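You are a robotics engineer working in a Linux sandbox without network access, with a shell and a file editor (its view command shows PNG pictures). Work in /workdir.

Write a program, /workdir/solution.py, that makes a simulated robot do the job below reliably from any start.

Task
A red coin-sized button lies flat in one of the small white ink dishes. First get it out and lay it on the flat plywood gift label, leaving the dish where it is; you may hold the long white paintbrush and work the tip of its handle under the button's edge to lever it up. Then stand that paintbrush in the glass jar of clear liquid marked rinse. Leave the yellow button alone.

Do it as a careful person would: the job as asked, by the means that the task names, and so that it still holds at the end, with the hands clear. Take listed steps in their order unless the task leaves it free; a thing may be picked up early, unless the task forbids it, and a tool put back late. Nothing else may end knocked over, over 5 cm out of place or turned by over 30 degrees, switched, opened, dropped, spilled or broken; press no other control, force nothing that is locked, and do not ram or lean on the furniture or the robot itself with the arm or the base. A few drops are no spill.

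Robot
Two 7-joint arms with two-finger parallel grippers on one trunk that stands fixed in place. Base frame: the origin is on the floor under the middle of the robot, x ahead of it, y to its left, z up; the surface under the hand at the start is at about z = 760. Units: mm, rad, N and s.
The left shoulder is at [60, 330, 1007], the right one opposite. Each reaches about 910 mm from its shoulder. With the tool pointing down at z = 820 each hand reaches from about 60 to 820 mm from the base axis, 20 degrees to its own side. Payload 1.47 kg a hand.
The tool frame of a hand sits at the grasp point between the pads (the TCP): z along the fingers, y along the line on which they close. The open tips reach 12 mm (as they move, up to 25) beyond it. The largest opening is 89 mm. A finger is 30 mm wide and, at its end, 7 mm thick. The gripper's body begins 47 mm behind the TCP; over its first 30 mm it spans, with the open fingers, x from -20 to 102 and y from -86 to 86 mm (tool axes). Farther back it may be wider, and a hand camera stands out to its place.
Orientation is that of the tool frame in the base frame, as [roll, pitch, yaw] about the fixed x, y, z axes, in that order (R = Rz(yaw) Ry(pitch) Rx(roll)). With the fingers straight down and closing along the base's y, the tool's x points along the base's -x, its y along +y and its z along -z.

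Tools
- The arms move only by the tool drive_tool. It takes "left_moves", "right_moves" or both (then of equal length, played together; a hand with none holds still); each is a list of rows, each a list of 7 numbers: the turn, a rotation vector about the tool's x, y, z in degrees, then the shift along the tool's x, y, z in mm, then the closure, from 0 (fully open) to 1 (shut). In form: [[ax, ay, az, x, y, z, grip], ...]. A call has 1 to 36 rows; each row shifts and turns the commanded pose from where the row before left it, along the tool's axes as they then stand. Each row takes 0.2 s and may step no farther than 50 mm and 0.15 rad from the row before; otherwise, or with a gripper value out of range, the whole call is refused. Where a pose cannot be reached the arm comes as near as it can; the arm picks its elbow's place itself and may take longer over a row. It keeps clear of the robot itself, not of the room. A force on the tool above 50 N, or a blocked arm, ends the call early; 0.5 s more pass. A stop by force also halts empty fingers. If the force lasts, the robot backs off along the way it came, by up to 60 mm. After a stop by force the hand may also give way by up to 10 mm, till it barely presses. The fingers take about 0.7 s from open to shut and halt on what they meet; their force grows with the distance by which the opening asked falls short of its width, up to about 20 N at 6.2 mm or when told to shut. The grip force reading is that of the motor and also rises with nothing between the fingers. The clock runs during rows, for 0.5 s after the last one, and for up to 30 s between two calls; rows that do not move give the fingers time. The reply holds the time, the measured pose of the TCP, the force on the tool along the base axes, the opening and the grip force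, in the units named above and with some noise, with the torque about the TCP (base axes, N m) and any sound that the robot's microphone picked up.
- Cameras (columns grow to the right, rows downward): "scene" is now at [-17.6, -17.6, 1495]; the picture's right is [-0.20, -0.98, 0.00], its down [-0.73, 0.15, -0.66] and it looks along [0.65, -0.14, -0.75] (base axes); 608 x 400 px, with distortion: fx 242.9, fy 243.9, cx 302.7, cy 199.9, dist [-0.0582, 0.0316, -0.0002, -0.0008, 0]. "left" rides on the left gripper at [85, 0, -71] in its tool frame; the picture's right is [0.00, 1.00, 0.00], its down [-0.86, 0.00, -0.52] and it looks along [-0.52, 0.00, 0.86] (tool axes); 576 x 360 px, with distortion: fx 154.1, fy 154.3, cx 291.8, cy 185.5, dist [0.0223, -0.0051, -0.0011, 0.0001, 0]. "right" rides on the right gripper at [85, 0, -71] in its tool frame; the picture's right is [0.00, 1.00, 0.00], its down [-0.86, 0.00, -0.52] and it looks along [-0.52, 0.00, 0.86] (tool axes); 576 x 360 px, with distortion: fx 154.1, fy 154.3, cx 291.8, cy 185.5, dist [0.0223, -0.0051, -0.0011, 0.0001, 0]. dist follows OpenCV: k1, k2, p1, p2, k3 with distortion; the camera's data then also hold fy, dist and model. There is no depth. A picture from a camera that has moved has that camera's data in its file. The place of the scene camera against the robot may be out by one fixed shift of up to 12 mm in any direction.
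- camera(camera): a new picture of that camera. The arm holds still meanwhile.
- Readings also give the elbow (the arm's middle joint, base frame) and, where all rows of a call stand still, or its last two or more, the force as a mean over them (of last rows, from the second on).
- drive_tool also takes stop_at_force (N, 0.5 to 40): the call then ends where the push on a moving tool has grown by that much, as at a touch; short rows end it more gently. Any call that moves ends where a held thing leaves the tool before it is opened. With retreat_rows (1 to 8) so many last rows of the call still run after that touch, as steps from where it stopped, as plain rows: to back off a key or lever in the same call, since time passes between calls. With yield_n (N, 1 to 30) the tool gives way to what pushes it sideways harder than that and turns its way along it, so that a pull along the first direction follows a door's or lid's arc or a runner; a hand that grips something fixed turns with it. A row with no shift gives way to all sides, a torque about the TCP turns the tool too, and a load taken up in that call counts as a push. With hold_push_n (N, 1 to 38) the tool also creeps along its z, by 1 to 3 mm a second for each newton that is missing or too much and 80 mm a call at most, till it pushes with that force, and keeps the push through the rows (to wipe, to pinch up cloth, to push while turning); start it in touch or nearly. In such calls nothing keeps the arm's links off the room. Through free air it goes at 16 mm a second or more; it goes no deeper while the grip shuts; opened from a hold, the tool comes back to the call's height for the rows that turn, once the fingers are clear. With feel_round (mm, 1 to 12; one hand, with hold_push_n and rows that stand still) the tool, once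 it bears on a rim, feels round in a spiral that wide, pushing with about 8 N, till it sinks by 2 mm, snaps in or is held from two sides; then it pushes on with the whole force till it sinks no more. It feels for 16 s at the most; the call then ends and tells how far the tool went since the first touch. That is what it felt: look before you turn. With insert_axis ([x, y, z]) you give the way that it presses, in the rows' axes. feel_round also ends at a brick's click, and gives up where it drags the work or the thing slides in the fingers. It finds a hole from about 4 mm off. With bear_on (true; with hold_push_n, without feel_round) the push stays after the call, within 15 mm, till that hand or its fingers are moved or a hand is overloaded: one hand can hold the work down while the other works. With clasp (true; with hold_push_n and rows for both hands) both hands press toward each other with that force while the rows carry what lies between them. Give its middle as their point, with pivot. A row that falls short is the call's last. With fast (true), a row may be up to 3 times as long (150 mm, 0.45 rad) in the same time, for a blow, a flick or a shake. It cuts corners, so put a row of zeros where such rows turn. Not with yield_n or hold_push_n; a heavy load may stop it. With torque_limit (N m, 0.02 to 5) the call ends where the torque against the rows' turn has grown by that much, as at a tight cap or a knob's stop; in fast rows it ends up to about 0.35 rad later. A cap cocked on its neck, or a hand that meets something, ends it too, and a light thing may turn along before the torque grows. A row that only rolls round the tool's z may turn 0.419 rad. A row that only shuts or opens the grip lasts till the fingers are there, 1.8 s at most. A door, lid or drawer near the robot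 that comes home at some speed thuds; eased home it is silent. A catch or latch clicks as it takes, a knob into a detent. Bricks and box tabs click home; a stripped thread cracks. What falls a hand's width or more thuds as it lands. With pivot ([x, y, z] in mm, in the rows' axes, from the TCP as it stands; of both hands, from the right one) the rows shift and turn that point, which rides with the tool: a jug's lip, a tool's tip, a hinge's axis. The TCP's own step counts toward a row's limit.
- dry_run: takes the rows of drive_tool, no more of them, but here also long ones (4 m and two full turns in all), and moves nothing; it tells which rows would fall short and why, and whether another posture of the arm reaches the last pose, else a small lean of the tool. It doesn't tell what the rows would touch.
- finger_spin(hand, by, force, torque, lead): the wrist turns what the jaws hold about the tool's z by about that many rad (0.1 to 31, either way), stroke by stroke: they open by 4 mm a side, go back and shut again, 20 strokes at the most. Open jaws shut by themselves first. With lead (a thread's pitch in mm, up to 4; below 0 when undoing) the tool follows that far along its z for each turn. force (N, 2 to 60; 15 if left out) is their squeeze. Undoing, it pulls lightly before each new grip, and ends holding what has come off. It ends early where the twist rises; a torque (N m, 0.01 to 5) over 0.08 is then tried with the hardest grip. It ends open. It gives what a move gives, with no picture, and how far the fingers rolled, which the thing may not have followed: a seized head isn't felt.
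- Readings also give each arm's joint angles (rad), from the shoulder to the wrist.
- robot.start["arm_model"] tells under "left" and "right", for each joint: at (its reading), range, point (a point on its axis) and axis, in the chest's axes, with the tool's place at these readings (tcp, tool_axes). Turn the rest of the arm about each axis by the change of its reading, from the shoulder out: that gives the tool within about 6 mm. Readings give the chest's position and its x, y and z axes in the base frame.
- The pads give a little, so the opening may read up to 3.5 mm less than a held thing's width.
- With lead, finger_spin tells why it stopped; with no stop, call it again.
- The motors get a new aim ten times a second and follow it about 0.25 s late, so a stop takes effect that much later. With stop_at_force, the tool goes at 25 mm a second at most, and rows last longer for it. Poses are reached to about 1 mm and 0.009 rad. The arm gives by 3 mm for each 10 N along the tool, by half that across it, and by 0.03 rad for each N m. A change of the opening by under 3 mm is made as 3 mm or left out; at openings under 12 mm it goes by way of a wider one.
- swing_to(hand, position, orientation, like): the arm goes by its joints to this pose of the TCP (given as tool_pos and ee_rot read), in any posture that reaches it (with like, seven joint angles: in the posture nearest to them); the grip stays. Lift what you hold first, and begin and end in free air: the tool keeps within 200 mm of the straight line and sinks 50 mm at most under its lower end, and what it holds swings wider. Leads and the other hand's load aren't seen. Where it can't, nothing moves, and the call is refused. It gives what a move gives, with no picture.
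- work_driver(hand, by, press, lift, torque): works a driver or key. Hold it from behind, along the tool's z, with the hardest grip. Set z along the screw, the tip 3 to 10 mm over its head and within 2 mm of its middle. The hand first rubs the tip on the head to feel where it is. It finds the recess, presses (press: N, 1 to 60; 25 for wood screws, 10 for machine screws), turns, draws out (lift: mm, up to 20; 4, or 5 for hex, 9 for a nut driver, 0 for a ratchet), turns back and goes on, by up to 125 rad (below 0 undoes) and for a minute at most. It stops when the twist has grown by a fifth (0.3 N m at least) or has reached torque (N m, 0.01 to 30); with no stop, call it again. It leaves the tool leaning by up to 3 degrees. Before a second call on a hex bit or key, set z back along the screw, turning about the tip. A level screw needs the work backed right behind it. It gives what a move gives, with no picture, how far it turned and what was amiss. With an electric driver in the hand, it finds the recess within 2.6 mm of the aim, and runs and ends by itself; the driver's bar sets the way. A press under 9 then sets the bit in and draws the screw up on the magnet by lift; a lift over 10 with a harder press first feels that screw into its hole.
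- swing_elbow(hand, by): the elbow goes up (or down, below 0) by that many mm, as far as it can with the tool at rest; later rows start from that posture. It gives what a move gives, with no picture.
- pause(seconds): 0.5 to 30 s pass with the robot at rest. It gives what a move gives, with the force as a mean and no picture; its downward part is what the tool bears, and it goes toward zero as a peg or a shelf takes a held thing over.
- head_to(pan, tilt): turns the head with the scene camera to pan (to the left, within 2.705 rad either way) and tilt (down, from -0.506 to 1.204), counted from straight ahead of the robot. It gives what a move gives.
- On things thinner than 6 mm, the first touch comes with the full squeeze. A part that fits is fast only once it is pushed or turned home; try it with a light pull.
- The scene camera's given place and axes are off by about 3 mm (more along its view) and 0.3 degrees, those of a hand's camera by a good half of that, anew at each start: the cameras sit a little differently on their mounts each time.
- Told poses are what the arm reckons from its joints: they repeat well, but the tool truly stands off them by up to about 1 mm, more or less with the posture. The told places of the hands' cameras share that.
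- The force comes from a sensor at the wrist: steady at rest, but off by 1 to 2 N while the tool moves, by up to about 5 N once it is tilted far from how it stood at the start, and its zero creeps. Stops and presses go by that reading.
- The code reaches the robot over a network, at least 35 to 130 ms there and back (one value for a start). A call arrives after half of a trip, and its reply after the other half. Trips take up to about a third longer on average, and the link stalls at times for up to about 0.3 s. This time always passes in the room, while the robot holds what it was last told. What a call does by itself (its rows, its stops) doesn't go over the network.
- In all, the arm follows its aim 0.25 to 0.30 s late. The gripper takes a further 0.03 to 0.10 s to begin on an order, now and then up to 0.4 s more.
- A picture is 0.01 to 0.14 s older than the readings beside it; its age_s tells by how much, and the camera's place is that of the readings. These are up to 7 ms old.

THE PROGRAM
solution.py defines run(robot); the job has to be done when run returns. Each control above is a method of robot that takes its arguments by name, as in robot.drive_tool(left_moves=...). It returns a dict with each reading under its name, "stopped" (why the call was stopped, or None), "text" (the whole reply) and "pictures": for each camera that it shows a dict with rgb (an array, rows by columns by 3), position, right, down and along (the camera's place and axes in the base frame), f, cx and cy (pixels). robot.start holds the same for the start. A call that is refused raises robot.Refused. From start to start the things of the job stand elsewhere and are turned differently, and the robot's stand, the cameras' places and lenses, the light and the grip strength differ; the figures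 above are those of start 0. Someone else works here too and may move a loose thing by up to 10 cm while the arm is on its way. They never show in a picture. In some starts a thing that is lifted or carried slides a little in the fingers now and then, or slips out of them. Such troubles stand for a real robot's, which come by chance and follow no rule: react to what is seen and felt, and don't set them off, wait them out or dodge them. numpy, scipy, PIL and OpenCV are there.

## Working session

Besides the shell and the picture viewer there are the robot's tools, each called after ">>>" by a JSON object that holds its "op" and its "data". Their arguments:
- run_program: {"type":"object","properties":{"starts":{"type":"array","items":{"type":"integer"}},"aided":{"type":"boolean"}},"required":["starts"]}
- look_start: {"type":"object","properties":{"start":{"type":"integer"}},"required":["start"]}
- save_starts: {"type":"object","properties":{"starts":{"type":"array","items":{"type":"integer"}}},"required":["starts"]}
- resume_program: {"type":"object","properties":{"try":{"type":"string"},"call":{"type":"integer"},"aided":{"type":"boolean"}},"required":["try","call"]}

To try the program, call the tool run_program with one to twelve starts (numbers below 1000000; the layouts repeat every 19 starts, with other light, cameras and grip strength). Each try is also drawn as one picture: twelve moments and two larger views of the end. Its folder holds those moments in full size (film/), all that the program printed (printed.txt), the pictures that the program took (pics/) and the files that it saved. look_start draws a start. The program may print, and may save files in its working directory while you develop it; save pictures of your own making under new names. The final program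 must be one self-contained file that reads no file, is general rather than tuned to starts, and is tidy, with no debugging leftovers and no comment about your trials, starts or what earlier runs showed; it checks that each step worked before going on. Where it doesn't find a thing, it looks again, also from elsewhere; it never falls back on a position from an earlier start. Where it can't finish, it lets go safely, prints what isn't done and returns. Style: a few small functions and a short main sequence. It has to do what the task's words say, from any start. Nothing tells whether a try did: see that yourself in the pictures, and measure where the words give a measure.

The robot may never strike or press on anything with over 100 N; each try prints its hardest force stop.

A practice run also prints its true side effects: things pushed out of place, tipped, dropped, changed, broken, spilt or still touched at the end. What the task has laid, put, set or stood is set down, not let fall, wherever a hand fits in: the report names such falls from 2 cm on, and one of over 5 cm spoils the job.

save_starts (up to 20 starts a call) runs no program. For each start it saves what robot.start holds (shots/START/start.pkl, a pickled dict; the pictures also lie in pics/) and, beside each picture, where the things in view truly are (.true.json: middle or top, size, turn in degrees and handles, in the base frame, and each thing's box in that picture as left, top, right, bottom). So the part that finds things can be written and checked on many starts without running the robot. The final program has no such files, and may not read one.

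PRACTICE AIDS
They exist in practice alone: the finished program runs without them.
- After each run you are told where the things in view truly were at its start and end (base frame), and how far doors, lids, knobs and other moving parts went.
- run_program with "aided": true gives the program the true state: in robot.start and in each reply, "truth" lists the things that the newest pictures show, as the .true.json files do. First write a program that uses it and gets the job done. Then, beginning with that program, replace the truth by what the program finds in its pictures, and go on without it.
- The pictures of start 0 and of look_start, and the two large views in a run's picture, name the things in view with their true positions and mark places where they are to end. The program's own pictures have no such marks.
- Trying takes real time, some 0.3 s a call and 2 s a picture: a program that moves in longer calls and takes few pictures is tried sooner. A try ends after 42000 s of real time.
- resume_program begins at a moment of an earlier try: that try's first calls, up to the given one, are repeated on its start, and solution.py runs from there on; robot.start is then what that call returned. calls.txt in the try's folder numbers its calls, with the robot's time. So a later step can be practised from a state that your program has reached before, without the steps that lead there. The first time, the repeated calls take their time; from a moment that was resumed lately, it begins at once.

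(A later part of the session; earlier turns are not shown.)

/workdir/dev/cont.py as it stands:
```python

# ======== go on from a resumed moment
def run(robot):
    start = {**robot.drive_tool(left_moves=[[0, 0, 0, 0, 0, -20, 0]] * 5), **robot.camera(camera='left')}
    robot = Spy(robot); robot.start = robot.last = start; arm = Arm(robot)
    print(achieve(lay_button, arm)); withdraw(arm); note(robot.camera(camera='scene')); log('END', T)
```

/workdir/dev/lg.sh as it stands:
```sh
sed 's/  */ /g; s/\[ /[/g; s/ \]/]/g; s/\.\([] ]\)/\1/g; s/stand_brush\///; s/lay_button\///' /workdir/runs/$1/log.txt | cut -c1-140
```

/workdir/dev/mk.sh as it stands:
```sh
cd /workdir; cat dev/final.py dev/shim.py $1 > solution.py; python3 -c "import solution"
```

```bash
cd /workdir && cp dev/final.py solution.py; sh dev/lg.sh 043_start138 | grep -v 'SEE \(dish\|jar\|brush\|label\)\| find \[\|find/candidates' | cut -c1-125 | sed -n 1,112p; echo; sh dev/lg.sh 044_start138 | grep -A1 'topple'| grep -v SEE | cut -c1-125
```

```text
 T btn([477, 219, 772], -27, 90) label([360, 258, 761], -134, 0) brush([661, 77, 767], 47, 89) jar([473, 55, 792], -51, 0) ye
cal [-1.2 -0.7 -0.1]
5 71.3 free_button/find [360.2 259.5 865.1] [-180 0 -13] w 88.8 0.0 F [-0.2 0 0] 
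9 77.0 free_button/find [528.9 139.9 899.3] [180 0 -22] w 88.8 0.1 F [0.1 -0.1 -0.1] 
13 84.1 free_button/find [670.1 70.3 899.5] [-180 0 -43] w 88.8 0.1 F [0.1 0 -0.2] 
 SEE btn 450 0.17 [478.7 223.4] 0 err [1.7 4.4]
 SEE btn 450 0.05 [478.8 221.8] 0 err [1.8 2.8]
 SEE btn 450 0.45 [482.3 222.8] 0 err [5.3 3.8]
21 95.2 free_button/flat_button/find [480.9 222.6 865.4] [180 0 -14] w 88.8 0.0 F [-0.3 0.1 -0.2] 
 SEE btn 130 0.1 [496.6 250.3] 0 err [19.6 31.3]
 SEE btn 450 0.02 [733.7 10.9] 0 err [256.7 -208.1]
 SEE btn 450 0.27 [796.4 -203.9] 0 err [319.4 -422.9]
 SEE btn 450 0.06 [499.8 248.1] 0 err [22.8 29.1]
 SEE btn 450 0.54 [479.2 222.5] 146 err [2.2 3.5]
31 110.2 flat_button/topple/find [479.1 224 865.2] [180 0 -14] w 88.8 0.1 F [-0.4 0.4 0.2] 
 SEE btn 130 0.79 [477.4 220.4] 155 err [0.4 1.4]
34 112.5 flat_button/topple/grip [479.4 223.7 865.5] [180 0 -14] w 0.0 23.0 F [-0.3 0.4 0.1] 
35 113.5 free_button/flat_button/topple [485 234.3 864] [-180 0 -25] w 0.0 22.9 F [-0.3 -0.1 0.4] 
36 116.8 free_button/flat_button/topple [483.2 235.7 803.9] [180 0 -25] w 0.0 22.6 F [0.1 0.3 -0.1] 
37 118.6 free_button/flat_button/topple [475.8 219.5 804] [180 0 -25] w 0.0 22.5 F [-0.2 0.5 0.6] 
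 T btn([472, 210, 762], -78, 180)
38 119.8 flat_button/topple/rise [475.4 219.3 865.1] [180 0 -25] w 0.0 22.6 F [0 0.2 0.1] 
39 120.9 free_button/flat_button/find [478 220.4 865] [-180 0 -15] w 0.0 22.4 F [-0.3 0.1 0] 
 SEE btn 130 1.14 [474.5 211.7] 0 err [2.5 1.7]
42 122.4 grip [478 219.9 865] [-180 0 -15] w 30.7 0.0 F [0 -0.1 0.1] 
43 123.2 pick_up/land [474.7 211.7 862.8] [180 0 -16] w 30.7 0.1 F [0.2 0.1 0.1] 
44 126.3 pick_up/land [474.5 211.7 802.3] [180 0 -16] w 30.7 0.0 F [-0.1 0 0.3] 
45 130.9 pick_up/land/touch [474.6 211.7 792.3] [180 0 -16] w 30.7 0.1 F [-0.1 0.3 0.3] TOUCH
46 131.7 pick_up [474.5 211.6 793.4] [180 0 -16] w 30.7 0.1 F [-0.2 0.2 0.4] 
47 132.6 pick_up/grip [474.5 211.6 793.4] [180 0 -16] w 28.0 0.1 F [-0.1 0.1 0.4] 
48 133.9 pick_up/grip [474.5 211.6 793.4] [180 0 -16] w 24.8 0.1 F [0.1 0.3 0.3] 
49 135.8 pick_up/touch [474.6 211.6 790.2] [180 0 -16] w 24.8 0.1 F [-0.4 0.2 0.2] 
50 137.2 pick_up/grip [474.6 211.6 790.3] [180 0 -16] w 22.1 0.1 F [-0.5 0.1 0.1] 
51 138.0 pick_up/grip [474.6 211.6 790.3] [180 0 -16] w 18.9 0.1 F [-0.3 0.2 0.2] 
52 139.4 pick_up/grip [474.6 211.6 790.3] [180 0 -16] w 22.7 0.0 F [-0.4 0.3 0.1] 
!!! SETBACK the button could not be picked up
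53 141.0 withdraw/rise [474.6 211.8 803.8] [180 0 -16] w 22.7 0.1 F [-0.2 0.1 -0.1] 
54 143.4 withdraw/rise [474.1 211.4 1040.1] [180 0 -16] w 22.7 0.0 F [-0.3 0.2 -0.2] 
55 145.6 free_button/find [360 261.3 865.3] [-180 0 -13] w 22.7 0.0 F [0.1 0.1 0.3] 
57 148.0 free_button/find [530.7 140.5 899.5] [180 0 -22] w 22.7 0.0 F [-0.2 0.3 0.3] 
59 150.0 free_button/find [667.2 74.2 901] [180 0 -43] w 22.7 0.0 F [0.2 0.1 0.4] 
61 152.5 free_button/flat_button/find [474.2 211.8 864.6] [180 0 -16] w 22.7 0.0 F [-0.4 0.1 -0.1] 
 SEE btn 130 1.16 [474.5 212] 0 err [2.5 2]
 SEE btn 15 0.96 [477.6 210.5] 72 err [5.6 0.5]
65 153.9 grip [474.6 211.6 864.5] [180 0 -16] w 30.7 0.1 F [-0.5 0 0.1] 
66 154.7 pick_up/land [474.7 211.7 862.4] [180 0 -16] w 30.7 0.0 F [-0.6 0.4 0.3] 
67 157.8 pick_up/land [474.3 212.6 803.7] [180 0 -16] w 30.7 0.0 F [-0.8 0.5 0.3] 
68 162.8 pick_up/land/touch [474.9 212.1 792.1] [-180 0 -16] w 30.7 0.1 F [-0.3 -0.1 0.3] TOUCH
69 163.6 pick_up [474.6 212.2 793.2] [-180 0 -15] w 30.7 0.0 F [0 0.2 0.2] 
70 165.0 pick_up/grip [474.6 212.1 793.2] [-180 0 -15] w 28.0 0.1 F [0 0.2 0.2] 
71 166.4 pick_up/grip [474.5 212.1 793.2] [-180 0 -15] w 24.8 0.0 F [0.1 0.2 0] 
72 168.2 pick_up/touch [474.6 212.3 790.1] [-180 0 -15] w 24.8 0.2 F [-0.3 0.3 0.1] 
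73 169.1 pick_up/grip [474.5 212.3 790.1] [-180 0 -15] w 22.1 0.0 F [-0.3 0.4 0] 
74 170.4 pick_up/grip [474.6 212.3 790.1] [-180 0 -15] w 18.9 0.0 F [-0.3 0.2 -0.1] 
75 171.8 pick_up/grip [474.6 212.3 790.1] [-180 0 -15] w 22.7 0.0 F [-0.2 0.2 -0.1] 
!!! SETBACK the button could not be picked up
76 173.5 withdraw/rise [474.6 212.5 803.7] [-180 0 -15] w 22.7 0.0 F [-0.6 0 0.2] 
77 175.7 withdraw/rise [473.8 213.4 1040.3] [-180 0 -15] w 22.7 0.0 F [-0.4 0.1 -0.2] 
78 177.9 free_button/find [359.9 260.9 864.8] [180 0 -13] w 22.7 0.0 F [-0.5 0.3 -0.1] 
80 180.3 free_button/find [529.5 140 900] [-180 0 -22] w 22.7 0.0 F [-0.4 0.2 0.1] 
82 182.3 free_button/find [668.2 72.1 901] [-180 0 -43] w 22.7 0.0 F [-0.4 0.1 0.1] 
84 185.1 free_button/flat_button/find [473.9 211.9 864.6] [180 0 -16] w 22.7 0.0 F [-0.2 -0.3 -0.2] 
 SEE btn 130 1.16 [474.4 211.9] 0 err [2.4 1.9]
 SEE btn 15 0.96 [476.9 210.8] 84 err [4.9 0.8]
88 186.5 free_button/slide/grip [474.1 211.8 864.4] [180 0 -16] w 0.0 22.7 F [-0.6 -0.1 0] 
89 187.3 free_button/slide/land [467.7 214 864.4] [180 0 -23] w 0.0 22.9 F [-0.3 0.3 0.2] 
90 190.4 free_button/slide/land [468.3 215.9 806.1] [180 0 -23] w 0.0 23.1 F [-0.5 0.1 0.1] 
91 197.2 slide/land/touch [467.8 215 788.7] [180 0 -23] w 0.0 21.8 F [-0.3 0.1 0.4] TOUCH
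92 199.4 free_button/slide [454.4 221.4 788.3] [-180 0 -23] w 0.0 21.7 F [0.4 0.1 2.7] 
 T btn([458, 217, 762], -78, 180)
93 201.1 free_button/slide/rise [454.3 221.8 801.5] [180 0 -23] w 0.0 22.2 F [-0.1 0.2 0] 
94 202.3 free_button/slide/rise [453.9 221.7 865.5] [-180 0 -23] w 0.0 22.6 F [-0.2 -0.1 0.3] 
95 204.7 free_button/find [668.1 71.6 899.4] [180 0 -43] w 0.0 22.6 F [-0.2 0.3 0.4] 
97 207.4 free_button/flat_button/find [473 212.2 864.9] [-180 0 -16] w 0.0 22.3 F [-0.9 -0.1 -0.2] 
 SEE btn 130 1.14 [460.5 218.4] 0 err [2.5 1.4]
99 208.3 free_button/flat_button/find [461.3 218.4 864.5] [180 0 -15] w 0.0 22.5 F [-0.7 0.1 0.1] 
 SEE btn 130 1.16 [460.3 218.7] 0 err [2.3 1.7]
 SEE btn 15 0.97 [463.4 217.8] 84 err [5.4 0.8]
103 210.0 grip [461.4 218.5 864.5] [180 0 -15] w 30.7 0.2 F [-0.6 0 0] 
104 213.0 pick_up/land [460.4 219.1 863.8] [-180 0 74] w 30.7 0.1 F [-0.6 0.2 0.3] 
105 216.3 pick_up/land [460.3 219.2 802.5] [-180 0 75] w 30.7 0.0 F [-0.7 0.3 0.4] 
 T btn([400, 217, 762], -79, 180)
106 223.1 pick_up/land/touch [460.4 219.7 785.2] [-180 0 75] w 30.7 0.0 F [-0.4 -0.1 0.4] TOUCH
107 224.0 pick_up [459.5 219 786.1] [-180 0 75] w 30.7 0.0 F [-0.3 0.3 0] 
108 225.4 pick_up/grip [460.3 219.5 786.3] [-180 0 75] w 28.0 0.1 F [-0.3 0.2 0.1] 
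109 226.8 pick_up/grip [460.3 219.5 786.3] [-180 0 75] w 24.8 0.1 F [-0.3 0.3 0.1] 
110 228.0 pick_up/touch [460.5 219.4 785.7] [-180 0 75] w 24.8 0.0 F [-0.4 0.1 0.2] TOUCH
111 228.8 pick_up/grip [460.5 219.3 785.8] [-180 0 75] w 22.1 0.0 F [-0.4 0 0.3] 
112 229.7 pick_up/grip [460.5 219.4 785.8] [-180 0 75] w 18.9 0.0 F [-0.3 0.1 0.3] 
113 231.1 pick_up/grip [460.5 219.4 785.8] [-180 0 75] w 22.7 0.1 F [-0.3 0.2 0] 
!!! SETBACK the button could not be picked up
114 232.7 withdraw/rise [459.9 219 799.3] [-180 0 75] w 22.7 0.1 F [-0.3 0.4 -0.3] 
115 235.1 withdraw/rise [460.5 219.5 1040.1] [-180 0 75] w 22.7 0.0 F [-0.7 0.2 -0.5] 
116 237.9 free_button/find [359.5 261.2 864.8] [-180 0 -13] w 22.7 0.0 F [-0.6 0.1 0.1] 
118 240.3 free_button/find [529.8 139 900.6] [-180 0 -22] w 22.7 0.1 F [-0.5 0.5 0.1] 
120 242.3 free_button/find [666.7 73.4 899.6] [180 0 -42] w 22.7 0.1 F [-0.5 0.2 0.1] 
122 245.8 free_button/flat_button/find [461.1 217.5 864.8] [-180 0 -16] w 22.7 0.1 F [-0.4 0.5 0.1] 
 SEE btn 130 0.74 [405.1 220.3] 0 err [5.1 3.3]
124 247.0 free_button/flat_button/find [404.8 221.2 865.5] [180 0 -18] w 22.7 0.0 F [-0.6 0.2 0.2] 
 SEE btn 130 1.15 [402.3 217.8] 0 err [2.3 0.8]
 SEE btn 15 1.01 [405.6 217.3] 72 err [5.6 0.3]
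128 249.2 grip [404.8 221.8 865.6] [180 0 -18] w 30.7 0.1 F [-0.4 0.1 0.2] 
129 250.1 pick_up/land [401.9 217.3 862.4] [180 0 -18] w 30.7 0.1 F [-0.4 -0.1 0.2] 
130 253.1 pick_up/land [402.5 218.6 803.7] [-180 0 -18] w 30.7 0.0 F [-0.6 -0.1 0] 
131 260.2 pick_up/land/touch [402.3 217.9 785] [-180 0 -18] w 30.7 0.0 F [-0.3 0.3 0.7] TOUCH
132 261.0 pick_up [402.2 217.8 785.8] [-180 0 -18] w 30.7 0.1 F [-0.6 0.1 0.3] 
133 262.4 pick_up/grip [402.2 217.9 785.8] [-180 0 -18] w 28.0 0.1 F [-0.4 0.3 0.4] 
134 263.3 pick_up/grip [402.2 217.9 785.8] [-180 0 -18] w 24.8 0.0 F [-0.7 0.2 0.3] 
135 264.6 pick_up/touch [402.2 218 785.3] [-180 0 -18] w 24.8 0.2 F [-0.6 0.6 0.4] TOUCH
136 265.9 pick_up/grip [402.2 218 785.4] [-180 0 -18] w 24.0 16.4 F [-0.7 0.8 0.3] 
137 267.6 carry_button/rise [402.2 218.3 798.8] [-180 0 -18] w 24.0 16.4 F [-0.6 0.1 -0.3] 
 T btn([400, 218, 775], -79, 180)
```

```bash
cd /workdir && grep -n '729\.9\|73[0-6]\.[0-9] s' runs/030_start105/calls.txt | head -5; head -3 runs/030_start105/calls.txt; sh dev/mk.sh dev/cont.py
```

```text
488:488 729.9 s drive_tool
489:489 732.3 s drive_tool
490:490 734.9 s drive_tool
491:491 735.0 s camera
492:492 736.9 s drive_tool
1 1.8 s swing_to
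2 7.0 s drive_tool
3 7.1 s camera
```

>>> {"op": "resume_program", "data": {"try": "030_start105", "call": 490, "aided": true}}

```text
start 105: the program ran to its end; ended at 910 s after 118 calls; force stops 0; side effects: something was spilt; picture: runs/045_start105/film.png
truly, at the start (base frame, mm): red two-hole button middle [749.0, 34.0, 768.0], turned -90.0 degrees; plywood gift label middle [484.0, 73.0, 761.0], turned 51.0 degrees; white filbert brush middle [711.0, -23.0, 767.0], turned 47.0 degrees; rinse jar middle [346.0, -110.0, 792.0], turned -17.0 degrees; yellow two-hole button middle [400.0, -100.0, 762.0], turned -90.0 degrees; platform lid middle [611.0, 229.0, 774.0], turned to -0.2 degrees (shut 0.0, open 172.0)
truly, at the end (base frame, mm): red two-hole button middle [486.0, 76.0, 765.0], turned -86.0 degrees; plywood gift label middle [484.0, 73.0, 761.0], turned 51.0 degrees; white filbert brush middle [712.0, -22.0, 767.0], turned 47.0 degrees; rinse jar middle [346.0, -110.0, 792.0], turned -17.0 degrees; platform lid middle [611.0, 229.0, 774.0], turned to -0.2 degrees (shut 0.0, open 172.0); stamping platform middle [612.0, 231.0, 769.0], turned -90.0 degrees; yellow two-hole button middle [400.0, -100.0, 762.0], turned -90.0 degrees; dish of thinned peach ink middle [753.0, 38.0, 769.0], turned -88.0 degrees; black ink cube lid middle [750.0, 210.0, 776.0], turned -90.0 degrees; black ink cube middle [750.0, 210.0, 768.0], turned -90.0 degrees; three-colour ink swatch middle [783.0, 115.0, 761.0], its own corners [[751.0, 145.0, 760.0], [752.0, 83.0, 762.0], [815.0, 84.0, 762.0], [813.0, 147.0, 760.0]], 100% lying open; stained paper towel middle [760.0, -102.0, 762.0], its own corners [[614.0, -12.0, 762.0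], [620.0, -201.0, 762.0], [905.0, -191.0, 762.0], [899.0, -2.0, 762.0]], 100% lying open; white card middle [763.0, -99.0, 763.0], its own corners [[710.0, -28.0, 762.0], [708.0, -168.0, 763.0], [816.0, -169.0, 763.0], [818.0, -29.0, 763.0]], 100% lying open; craft mat middle [763.0, -105.0, 761.0], turned -90.0 degrees
truly, parts that move: platform lid turns from 0 (shut) to 172 (open) degrees: -0.2 at the start, -0.2 to -0.2 on the way, -0.2 at the end; spray pump slides from 0 (shut) to 6 (open) mm: -0 at the start, -0 to -0 on the way, -0 at the end
True
```

```bash
cd /workdir && cp dev/final.py solution.py; sh dev/lg.sh 045_start105 | grep -v 'SEE \(jar\|brush\|label\)\|find \[\|find/candidates\|pick_up/grip\|withdraw' | cut -c1-125 | sed -n 1,60p
```

```text
 T btn([715, 19, 773], -71, 60) label([484, 73, 761], 51, 0) brush([712, -22, 767], 47, 89) jar([346, -110, 792], -17, 0) yel
cal [-4.3 -1.2 5.4]
 T btn([715, 19, 773], -71, 59)
 SEE btn 450 0.74 [719 22.1] 0 err [4 3.1]
 SEE btn 130 0.07 [715.6 24] 0 err [0.6 5]
 SEE btn 450 0.07 [551.4 148.1] 0 err [-163.6 129.1]
 SEE btn 450 0.7 [720.1 21.7] 0 err [5.1 2.7]
 T btn([715, 19, 773], -71, 58)
 SEE btn 130 0.07 [715.5 24.9] 0 err [0.5 5.9]
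 SEE btn 450 0.84 [718.7 22.3] 0 err [3.7 3.3]
 T btn([715, 19, 773], -72, 58)
 SEE btn 130 0.1 [716.4 22.8] 0 err [1.4 3.8]
 SEE btn 450 0.3 [717.3 21.8] 0 err [2.3 2.8]
 SEE btn 450 0.37 [548.3 149.2] 0 err [-166.7 130.2]
 SEE btn 450 0.73 [716.1 21.4] 109 err [1.1 2.4]
 SEE btn 130 0.63 [716.1 22.6] 109 err [1.1 3.6]
 SEE dish 38 0.12 [718.3 -5.2] 0 err [-34.7 -43.2]
 SEE dish 38 0.07 [698.1 32.1] 0 err [-54.9 -5.9]
 SEE dish 38 0.1 [729.1 -5.8] 0 err [-23.9 -43.8]
 SEE dish 38 0.73 [752 40.2] 0 err [-1 2.2]
38 796.9 flat_button/topple/grip [714.5 20.3 865] [180 -3 -26] w 0.0 22.3 F [-1.1 0.4 -0.3] 
39 799.1 free_button/flat_button/topple [729.6 28.5 863.8] [-177 -3 -71] w 0.0 22.5 F [-0.8 0.7 -0.1] 
 T btn([715, 19, 773], -72, 57)
40 802.4 free_button/flat_button/topple [730.1 28.5 803.8] [-177 -3 -72] w 0.0 22.8 F [-1 0.9 0.4] 
41 804.2 free_button/flat_button/topple [712.8 22.8 804] [-177 -3 -72] w 0.0 22.9 F [-1.2 0.6 0.1] 
 T btn([708, 14, 764], -81, 0)
42 805.6 flat_button/topple/rise [712.8 22.6 865.4] [-177 -3 -72] w 0.0 22.8 F [-1.2 0.4 0.3] 
 SEE btn 130 0.95 [708.8 17] 0 err [0.8 3]
 SEE dish 38 0.05 [704.8 -38.5] 0 err [-48.2 -76.5]
 SEE dish 38 0.1 [635.7 62.2] 0 err [-117.3 24.2]
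 SEE dish 38 0.08 [727.9 -5.7] 0 err [-25.1 -43.7]
 SEE dish 38 0.87 [752.1 41.1] 0 err [-0.9 3.1]
46 809.0 free_button/slide/grip [714.7 22.7 864.6] [-180 -3 -25] w 0.0 22.2 F [-1.2 0.7 0] 
47 810.0 free_button/slide/land [703.3 21 864.1] [180 0 -34] w 0.0 22.8 F [-0.9 0.7 0.1] 
48 813.0 free_button/slide/land [702.7 21.5 805.9] [-180 0 -33] w 0.0 22.7 F [-0.9 0.3 0.3] 
49 819.4 slide/land/touch [703.4 21.4 791] [-180 0 -33] w 0.0 21.9 F [-1.1 0.5 0.8] TOUCH
 T btn([708, 14, 763], -81, 0)
50 821.4 free_button/slide [693.1 27.8 790.8] [180 0 -33] w 0.0 21.9 F [-0.9 -0.4 2.4] 
 T btn([698, 21, 763], -81, 0)
51 823.1 free_button/slide/rise [693.2 27.7 803.7] [-180 0 -33] w 0.0 22.7 F [-1.1 0.1 0.1] 
 T btn([697, 21, 764], -81, 0)
52 824.5 free_button/slide/rise [693.2 27.4 864.4] [180 0 -33] w 0.0 23.4 F [-0.9 0.7 0.4] 
 SEE btn 130 1.09 [699.4 23.8] 0 err [2.4 2.8]
 SEE btn 15 0.85 [702.6 22.2] 60 err [5.6 1.2]
 SEE dish 38 0.06 [682 -39.1] 0 err [-71 -77.1]
 SEE dish 38 0.09 [629.1 60.8] 0 err [-123.9 22.8]
 SEE dish 38 0.11 [723.6 5.7] 0 err [-29.4 -32.3]
 SEE dish 38 0.88 [752.3 40.7] 0 err [-0.7 2.7]
59 829.0 free_button/slide/grip [707.9 17.1 867.2] [180 -3 -26] w 0.0 22.8 F [-1 0.3 0] 
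60 830.7 free_button/slide/land [696.5 29.3 864.5] [180 0 -57] w 0.0 23.0 F [-1 0.6 -0.2] 
61 833.8 free_button/slide/land [695.4 30.7 804.8] [-180 0 -57] w 0.0 22.8 F [-0.9 0.3 0.3] 
62 839.3 slide/land/touch [695.1 31.1 790.9] [180 0 -57] w 0.0 21.7 F [-0.9 0.4 0.5] TOUCH
 T btn([697, 21, 763], -81, 0)
63 841.6 free_button/slide [687.4 42.7 790.9] [-180 0 -57] w 0.0 21.6 F [-0.9 -0.2 2.4] 
 T btn([689, 33, 763], -81, 0)
64 843.2 free_button/slide/rise [687.4 42.6 803.1] [-180 0 -57] w 0.0 22.8 F [-1 0.7 -0.4] 
 T btn([689, 34, 764], -81, 0)
65 844.5 free_button/slide/rise [687.1 42.8 864.8] [-180 0 -57] w 0.0 23.2 F [-1.2 0.3 0] 
 SEE btn 130 1.18 [690.9 36] 0 err [1.9 2]
 SEE btn 130 1.1 [690.4 36.6] 0 err [1.4 2.6]
```

```bash
cd /workdir && printf 'def run(robot):\n    robot.pause(seconds=0.5)\n' > solution.py
```

```text
(no output)
```

>>> {"op": "resume_program", "data": {"try": "030_start105", "call": 490}}

```text
start 105: the program ran to its end; ended at 736 s after 1 calls; force stops 0; side effects: red button doesn't lie flat; something was spilt; picture: runs/046_start105/film.png
truly, at the start (base frame, mm): red two-hole button middle [749.0, 34.0, 768.0], turned -90.0 degrees; plywood gift label middle [484.0, 73.0, 761.0], turned 51.0 degrees; white filbert brush middle [711.0, -23.0, 767.0], turned 47.0 degrees; rinse jar middle [346.0, -110.0, 792.0], turned -17.0 degrees; yellow two-hole button middle [400.0, -100.0, 762.0], turned -90.0 degrees; platform lid middle [611.0, 229.0, 774.0], turned to -0.2 degrees (shut 0.0, open 172.0)
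truly, at the end (base frame, mm): red two-hole button middle [715.0, 19.0, 773.0], turned -71.0 degrees; plywood gift label middle [484.0, 73.0, 761.0], turned 51.0 degrees; white filbert brush middle [712.0, -22.0, 767.0], turned 47.0 degrees; rinse jar middle [346.0, -110.0, 792.0], turned -17.0 degrees; platform lid middle [611.0, 229.0, 774.0], turned to -0.2 degrees (shut 0.0, open 172.0); yellow two-hole button middle [400.0, -100.0, 762.0], turned -90.0 degrees; stamping platform middle [612.0, 231.0, 769.0], turned -90.0 degrees; dish of thinned peach ink middle [753.0, 38.0, 769.0], turned -88.0 degrees; black ink cube lid middle [750.0, 210.0, 776.0], turned -90.0 degrees; black ink cube middle [750.0, 210.0, 768.0], turned -90.0 degrees; three-colour ink swatch middle [783.0, 115.0, 761.0], its own corners [[751.0, 145.0, 760.0], [752.0, 83.0, 762.0], [815.0, 84.0, 762.0], [813.0, 147.0, 760.0]], 100% lying open; stained paper towel middle [760.0, -102.0, 762.0], its own corners [[614.0, -12.0, 762.0], [620.0, -201.0, 762.0], [905.0, -191.0, 762.0], [899.0, -2.0, 762.0]], 100% lying open; white card middle [763.0, -99.0, 763.0], its own corners [[710.0, -28.0, 762.0], [708.0, -168.0, 763.0], [816.0, -169.0, 763.0], [818.0, -29.0, 763.0]], 100% lying open; craft mat middle [763.0, -105.0, 761.0], turned -90.0 degrees; dish of thinned rose ink middle [845.0, 31.0, 769.0], turned -90.0 degrees; grey ink swatch middle [856.0, 115.0, 761.0], its own corners [[824.0, 145.0, 760.0], [825.0, 83.0, 762.0], [888.0, 84.0, 762.0], [886.0, 147.0, 760.0]], 100% lying open
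truly, parts that move: platform lid turns from 0 (shut) to 172 (open) degrees: -0.2 at the start, -0.2 to -0.2 on the way, -0.2 at the end
```

```bash
cd /workdir && cp dev/final.py solution.py && python3 -c "import solution" && diff dev/final_r040.py solution.py; awk 'length>120{print FNR": "length}' solution.py; wc -l solution.py
```

```text
137a138,144
> def upright_score(view, at, axis):
>     """A red disc that stands on its edge along axis, with no red around it."""
>     along, up, _ = np.hsplit(ring(9.5), 3)
>     inside = view.read("red", at[:, None] + along * axis[:, None] + up * UP)
>     return (rank(inside, 0.1) - rank(view.read("red", at[:, None] + ring(17, 36)), 0.97)) / 0.48
> 
> 
174a182
> UPRIGHT = Thing("red button", upright_score, DESK + 13, 2, range(0, 180, 12), "red", 0.1, DESK + 80)
454a463,471
> def obstacles_near(arm, button, brush):
>     """Points on the things that may be in the fingers' way at the button, over which the hand hovers."""
>     view = arm.view()
>     dishes = dishes_near(view, button)
>     arm.dishes = dishes or arm.dishes
>     edges = [dish + ring(35, 72) for dish in dishes] or [platform_near(view, button)]
>     return np.concatenate(edges + [footprint(brush, range(-182, 45, 3), [0]), arm.seen[JAR].at + ring(36, 72)])
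> 
> 
486a504,531
> def topple(arm, brush):
>     """Tip the button over, toward the side with more room, where it stands on its edge."""
>     button = arm.seen[BUTTON] = find(arm, UPRIGHT)
>     obstacles = obstacles_near(arm, button.at, brush)
>     way = max(heading(button.yaw + np.array([-90, 90])), key=lambda way: room(button.at + 18 * way, obstacles))
>     point = at_height(button.at - 16 * way, DESK + 19)
>     position, axes = hand_pose(point, wrap(2 * (button.yaw - bearing(point))) / 2)
>     arm.grip(0)
>     arm.go(position + 60 * UP, axes)
>     if arm.move(position, axes, 5, stop_at_force=3) or arm.tips[2] < DESK + 24:
>         arm.shift(18 * way, 3, stop_at_force=3)
>     arm.rise(BUTTON.hover)
> 
> 
> def lies_flat(arm, button):
>     return button.score > 0.75 * detect(arm.view(), UPRIGHT, button.at, 15).score
> 
> 
> def flat_button(arm, brush):
>     """Where the button lies; one that has come to stand on its edge is first tipped over."""
>     with suppress(Setback):
>         button = arm.seen[UPRIGHT] = find(arm, BUTTON)
>         if lies_flat(arm, button):
>             return button.at
>     topple(arm, brush)
>     return find(arm, BUTTON).at
> 
> 
489c534
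<     label, jar = find(arm, LABEL), find(arm, JAR)
---
>     label = find(arm, LABEL)
490a536
>     find(arm, JAR)
492,498c538,540
<         brush = footprint(find(arm, BRUSH), range(-182, 45, 3), [0])
<         button = goal = find(arm, BUTTON).at
<         view = arm.view()
<         dishes = dishes_near(view, button)
<         arm.dishes = dishes or arm.dishes
<         obstacles = [brush, jar.at + ring(36, 72)]
<         obstacles += [dish + ring(35, 72) for dish in dishes] or [platform_near(view, button)]
---
>         brush = find(arm, BRUSH)
>         button = goal = flat_button(arm, brush)
>         obstacles = obstacles_near(arm, button, brush)
500c542
<             obstacles.append(plywood)
---
>             obstacles = np.r_[obstacles, plywood]
503c545
<         goal = roomier_spot(goal, np.concatenate(obstacles))
---
>         goal = roomier_spot(goal, obstacles)
506c548
<         slide(arm, button, goal - button, in_dish=any(apart(button, dish) < 30 for dish in dishes))
---
>         slide(arm, button, goal - button, in_dish=any(apart(button, dish) < 30 for dish in arm.dishes))
547c589,590
<     require(apart(find(arm, LABEL).at, find(arm, BUTTON).at) < 13, "the button does not lie on the label")
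---
>     label, button = find(arm, LABEL), find(arm, BUTTON)
>     require(apart(label.at, button.at) < 13 and lies_flat(arm, button), "the button does not lie flat on the label")
676 solution.py
```

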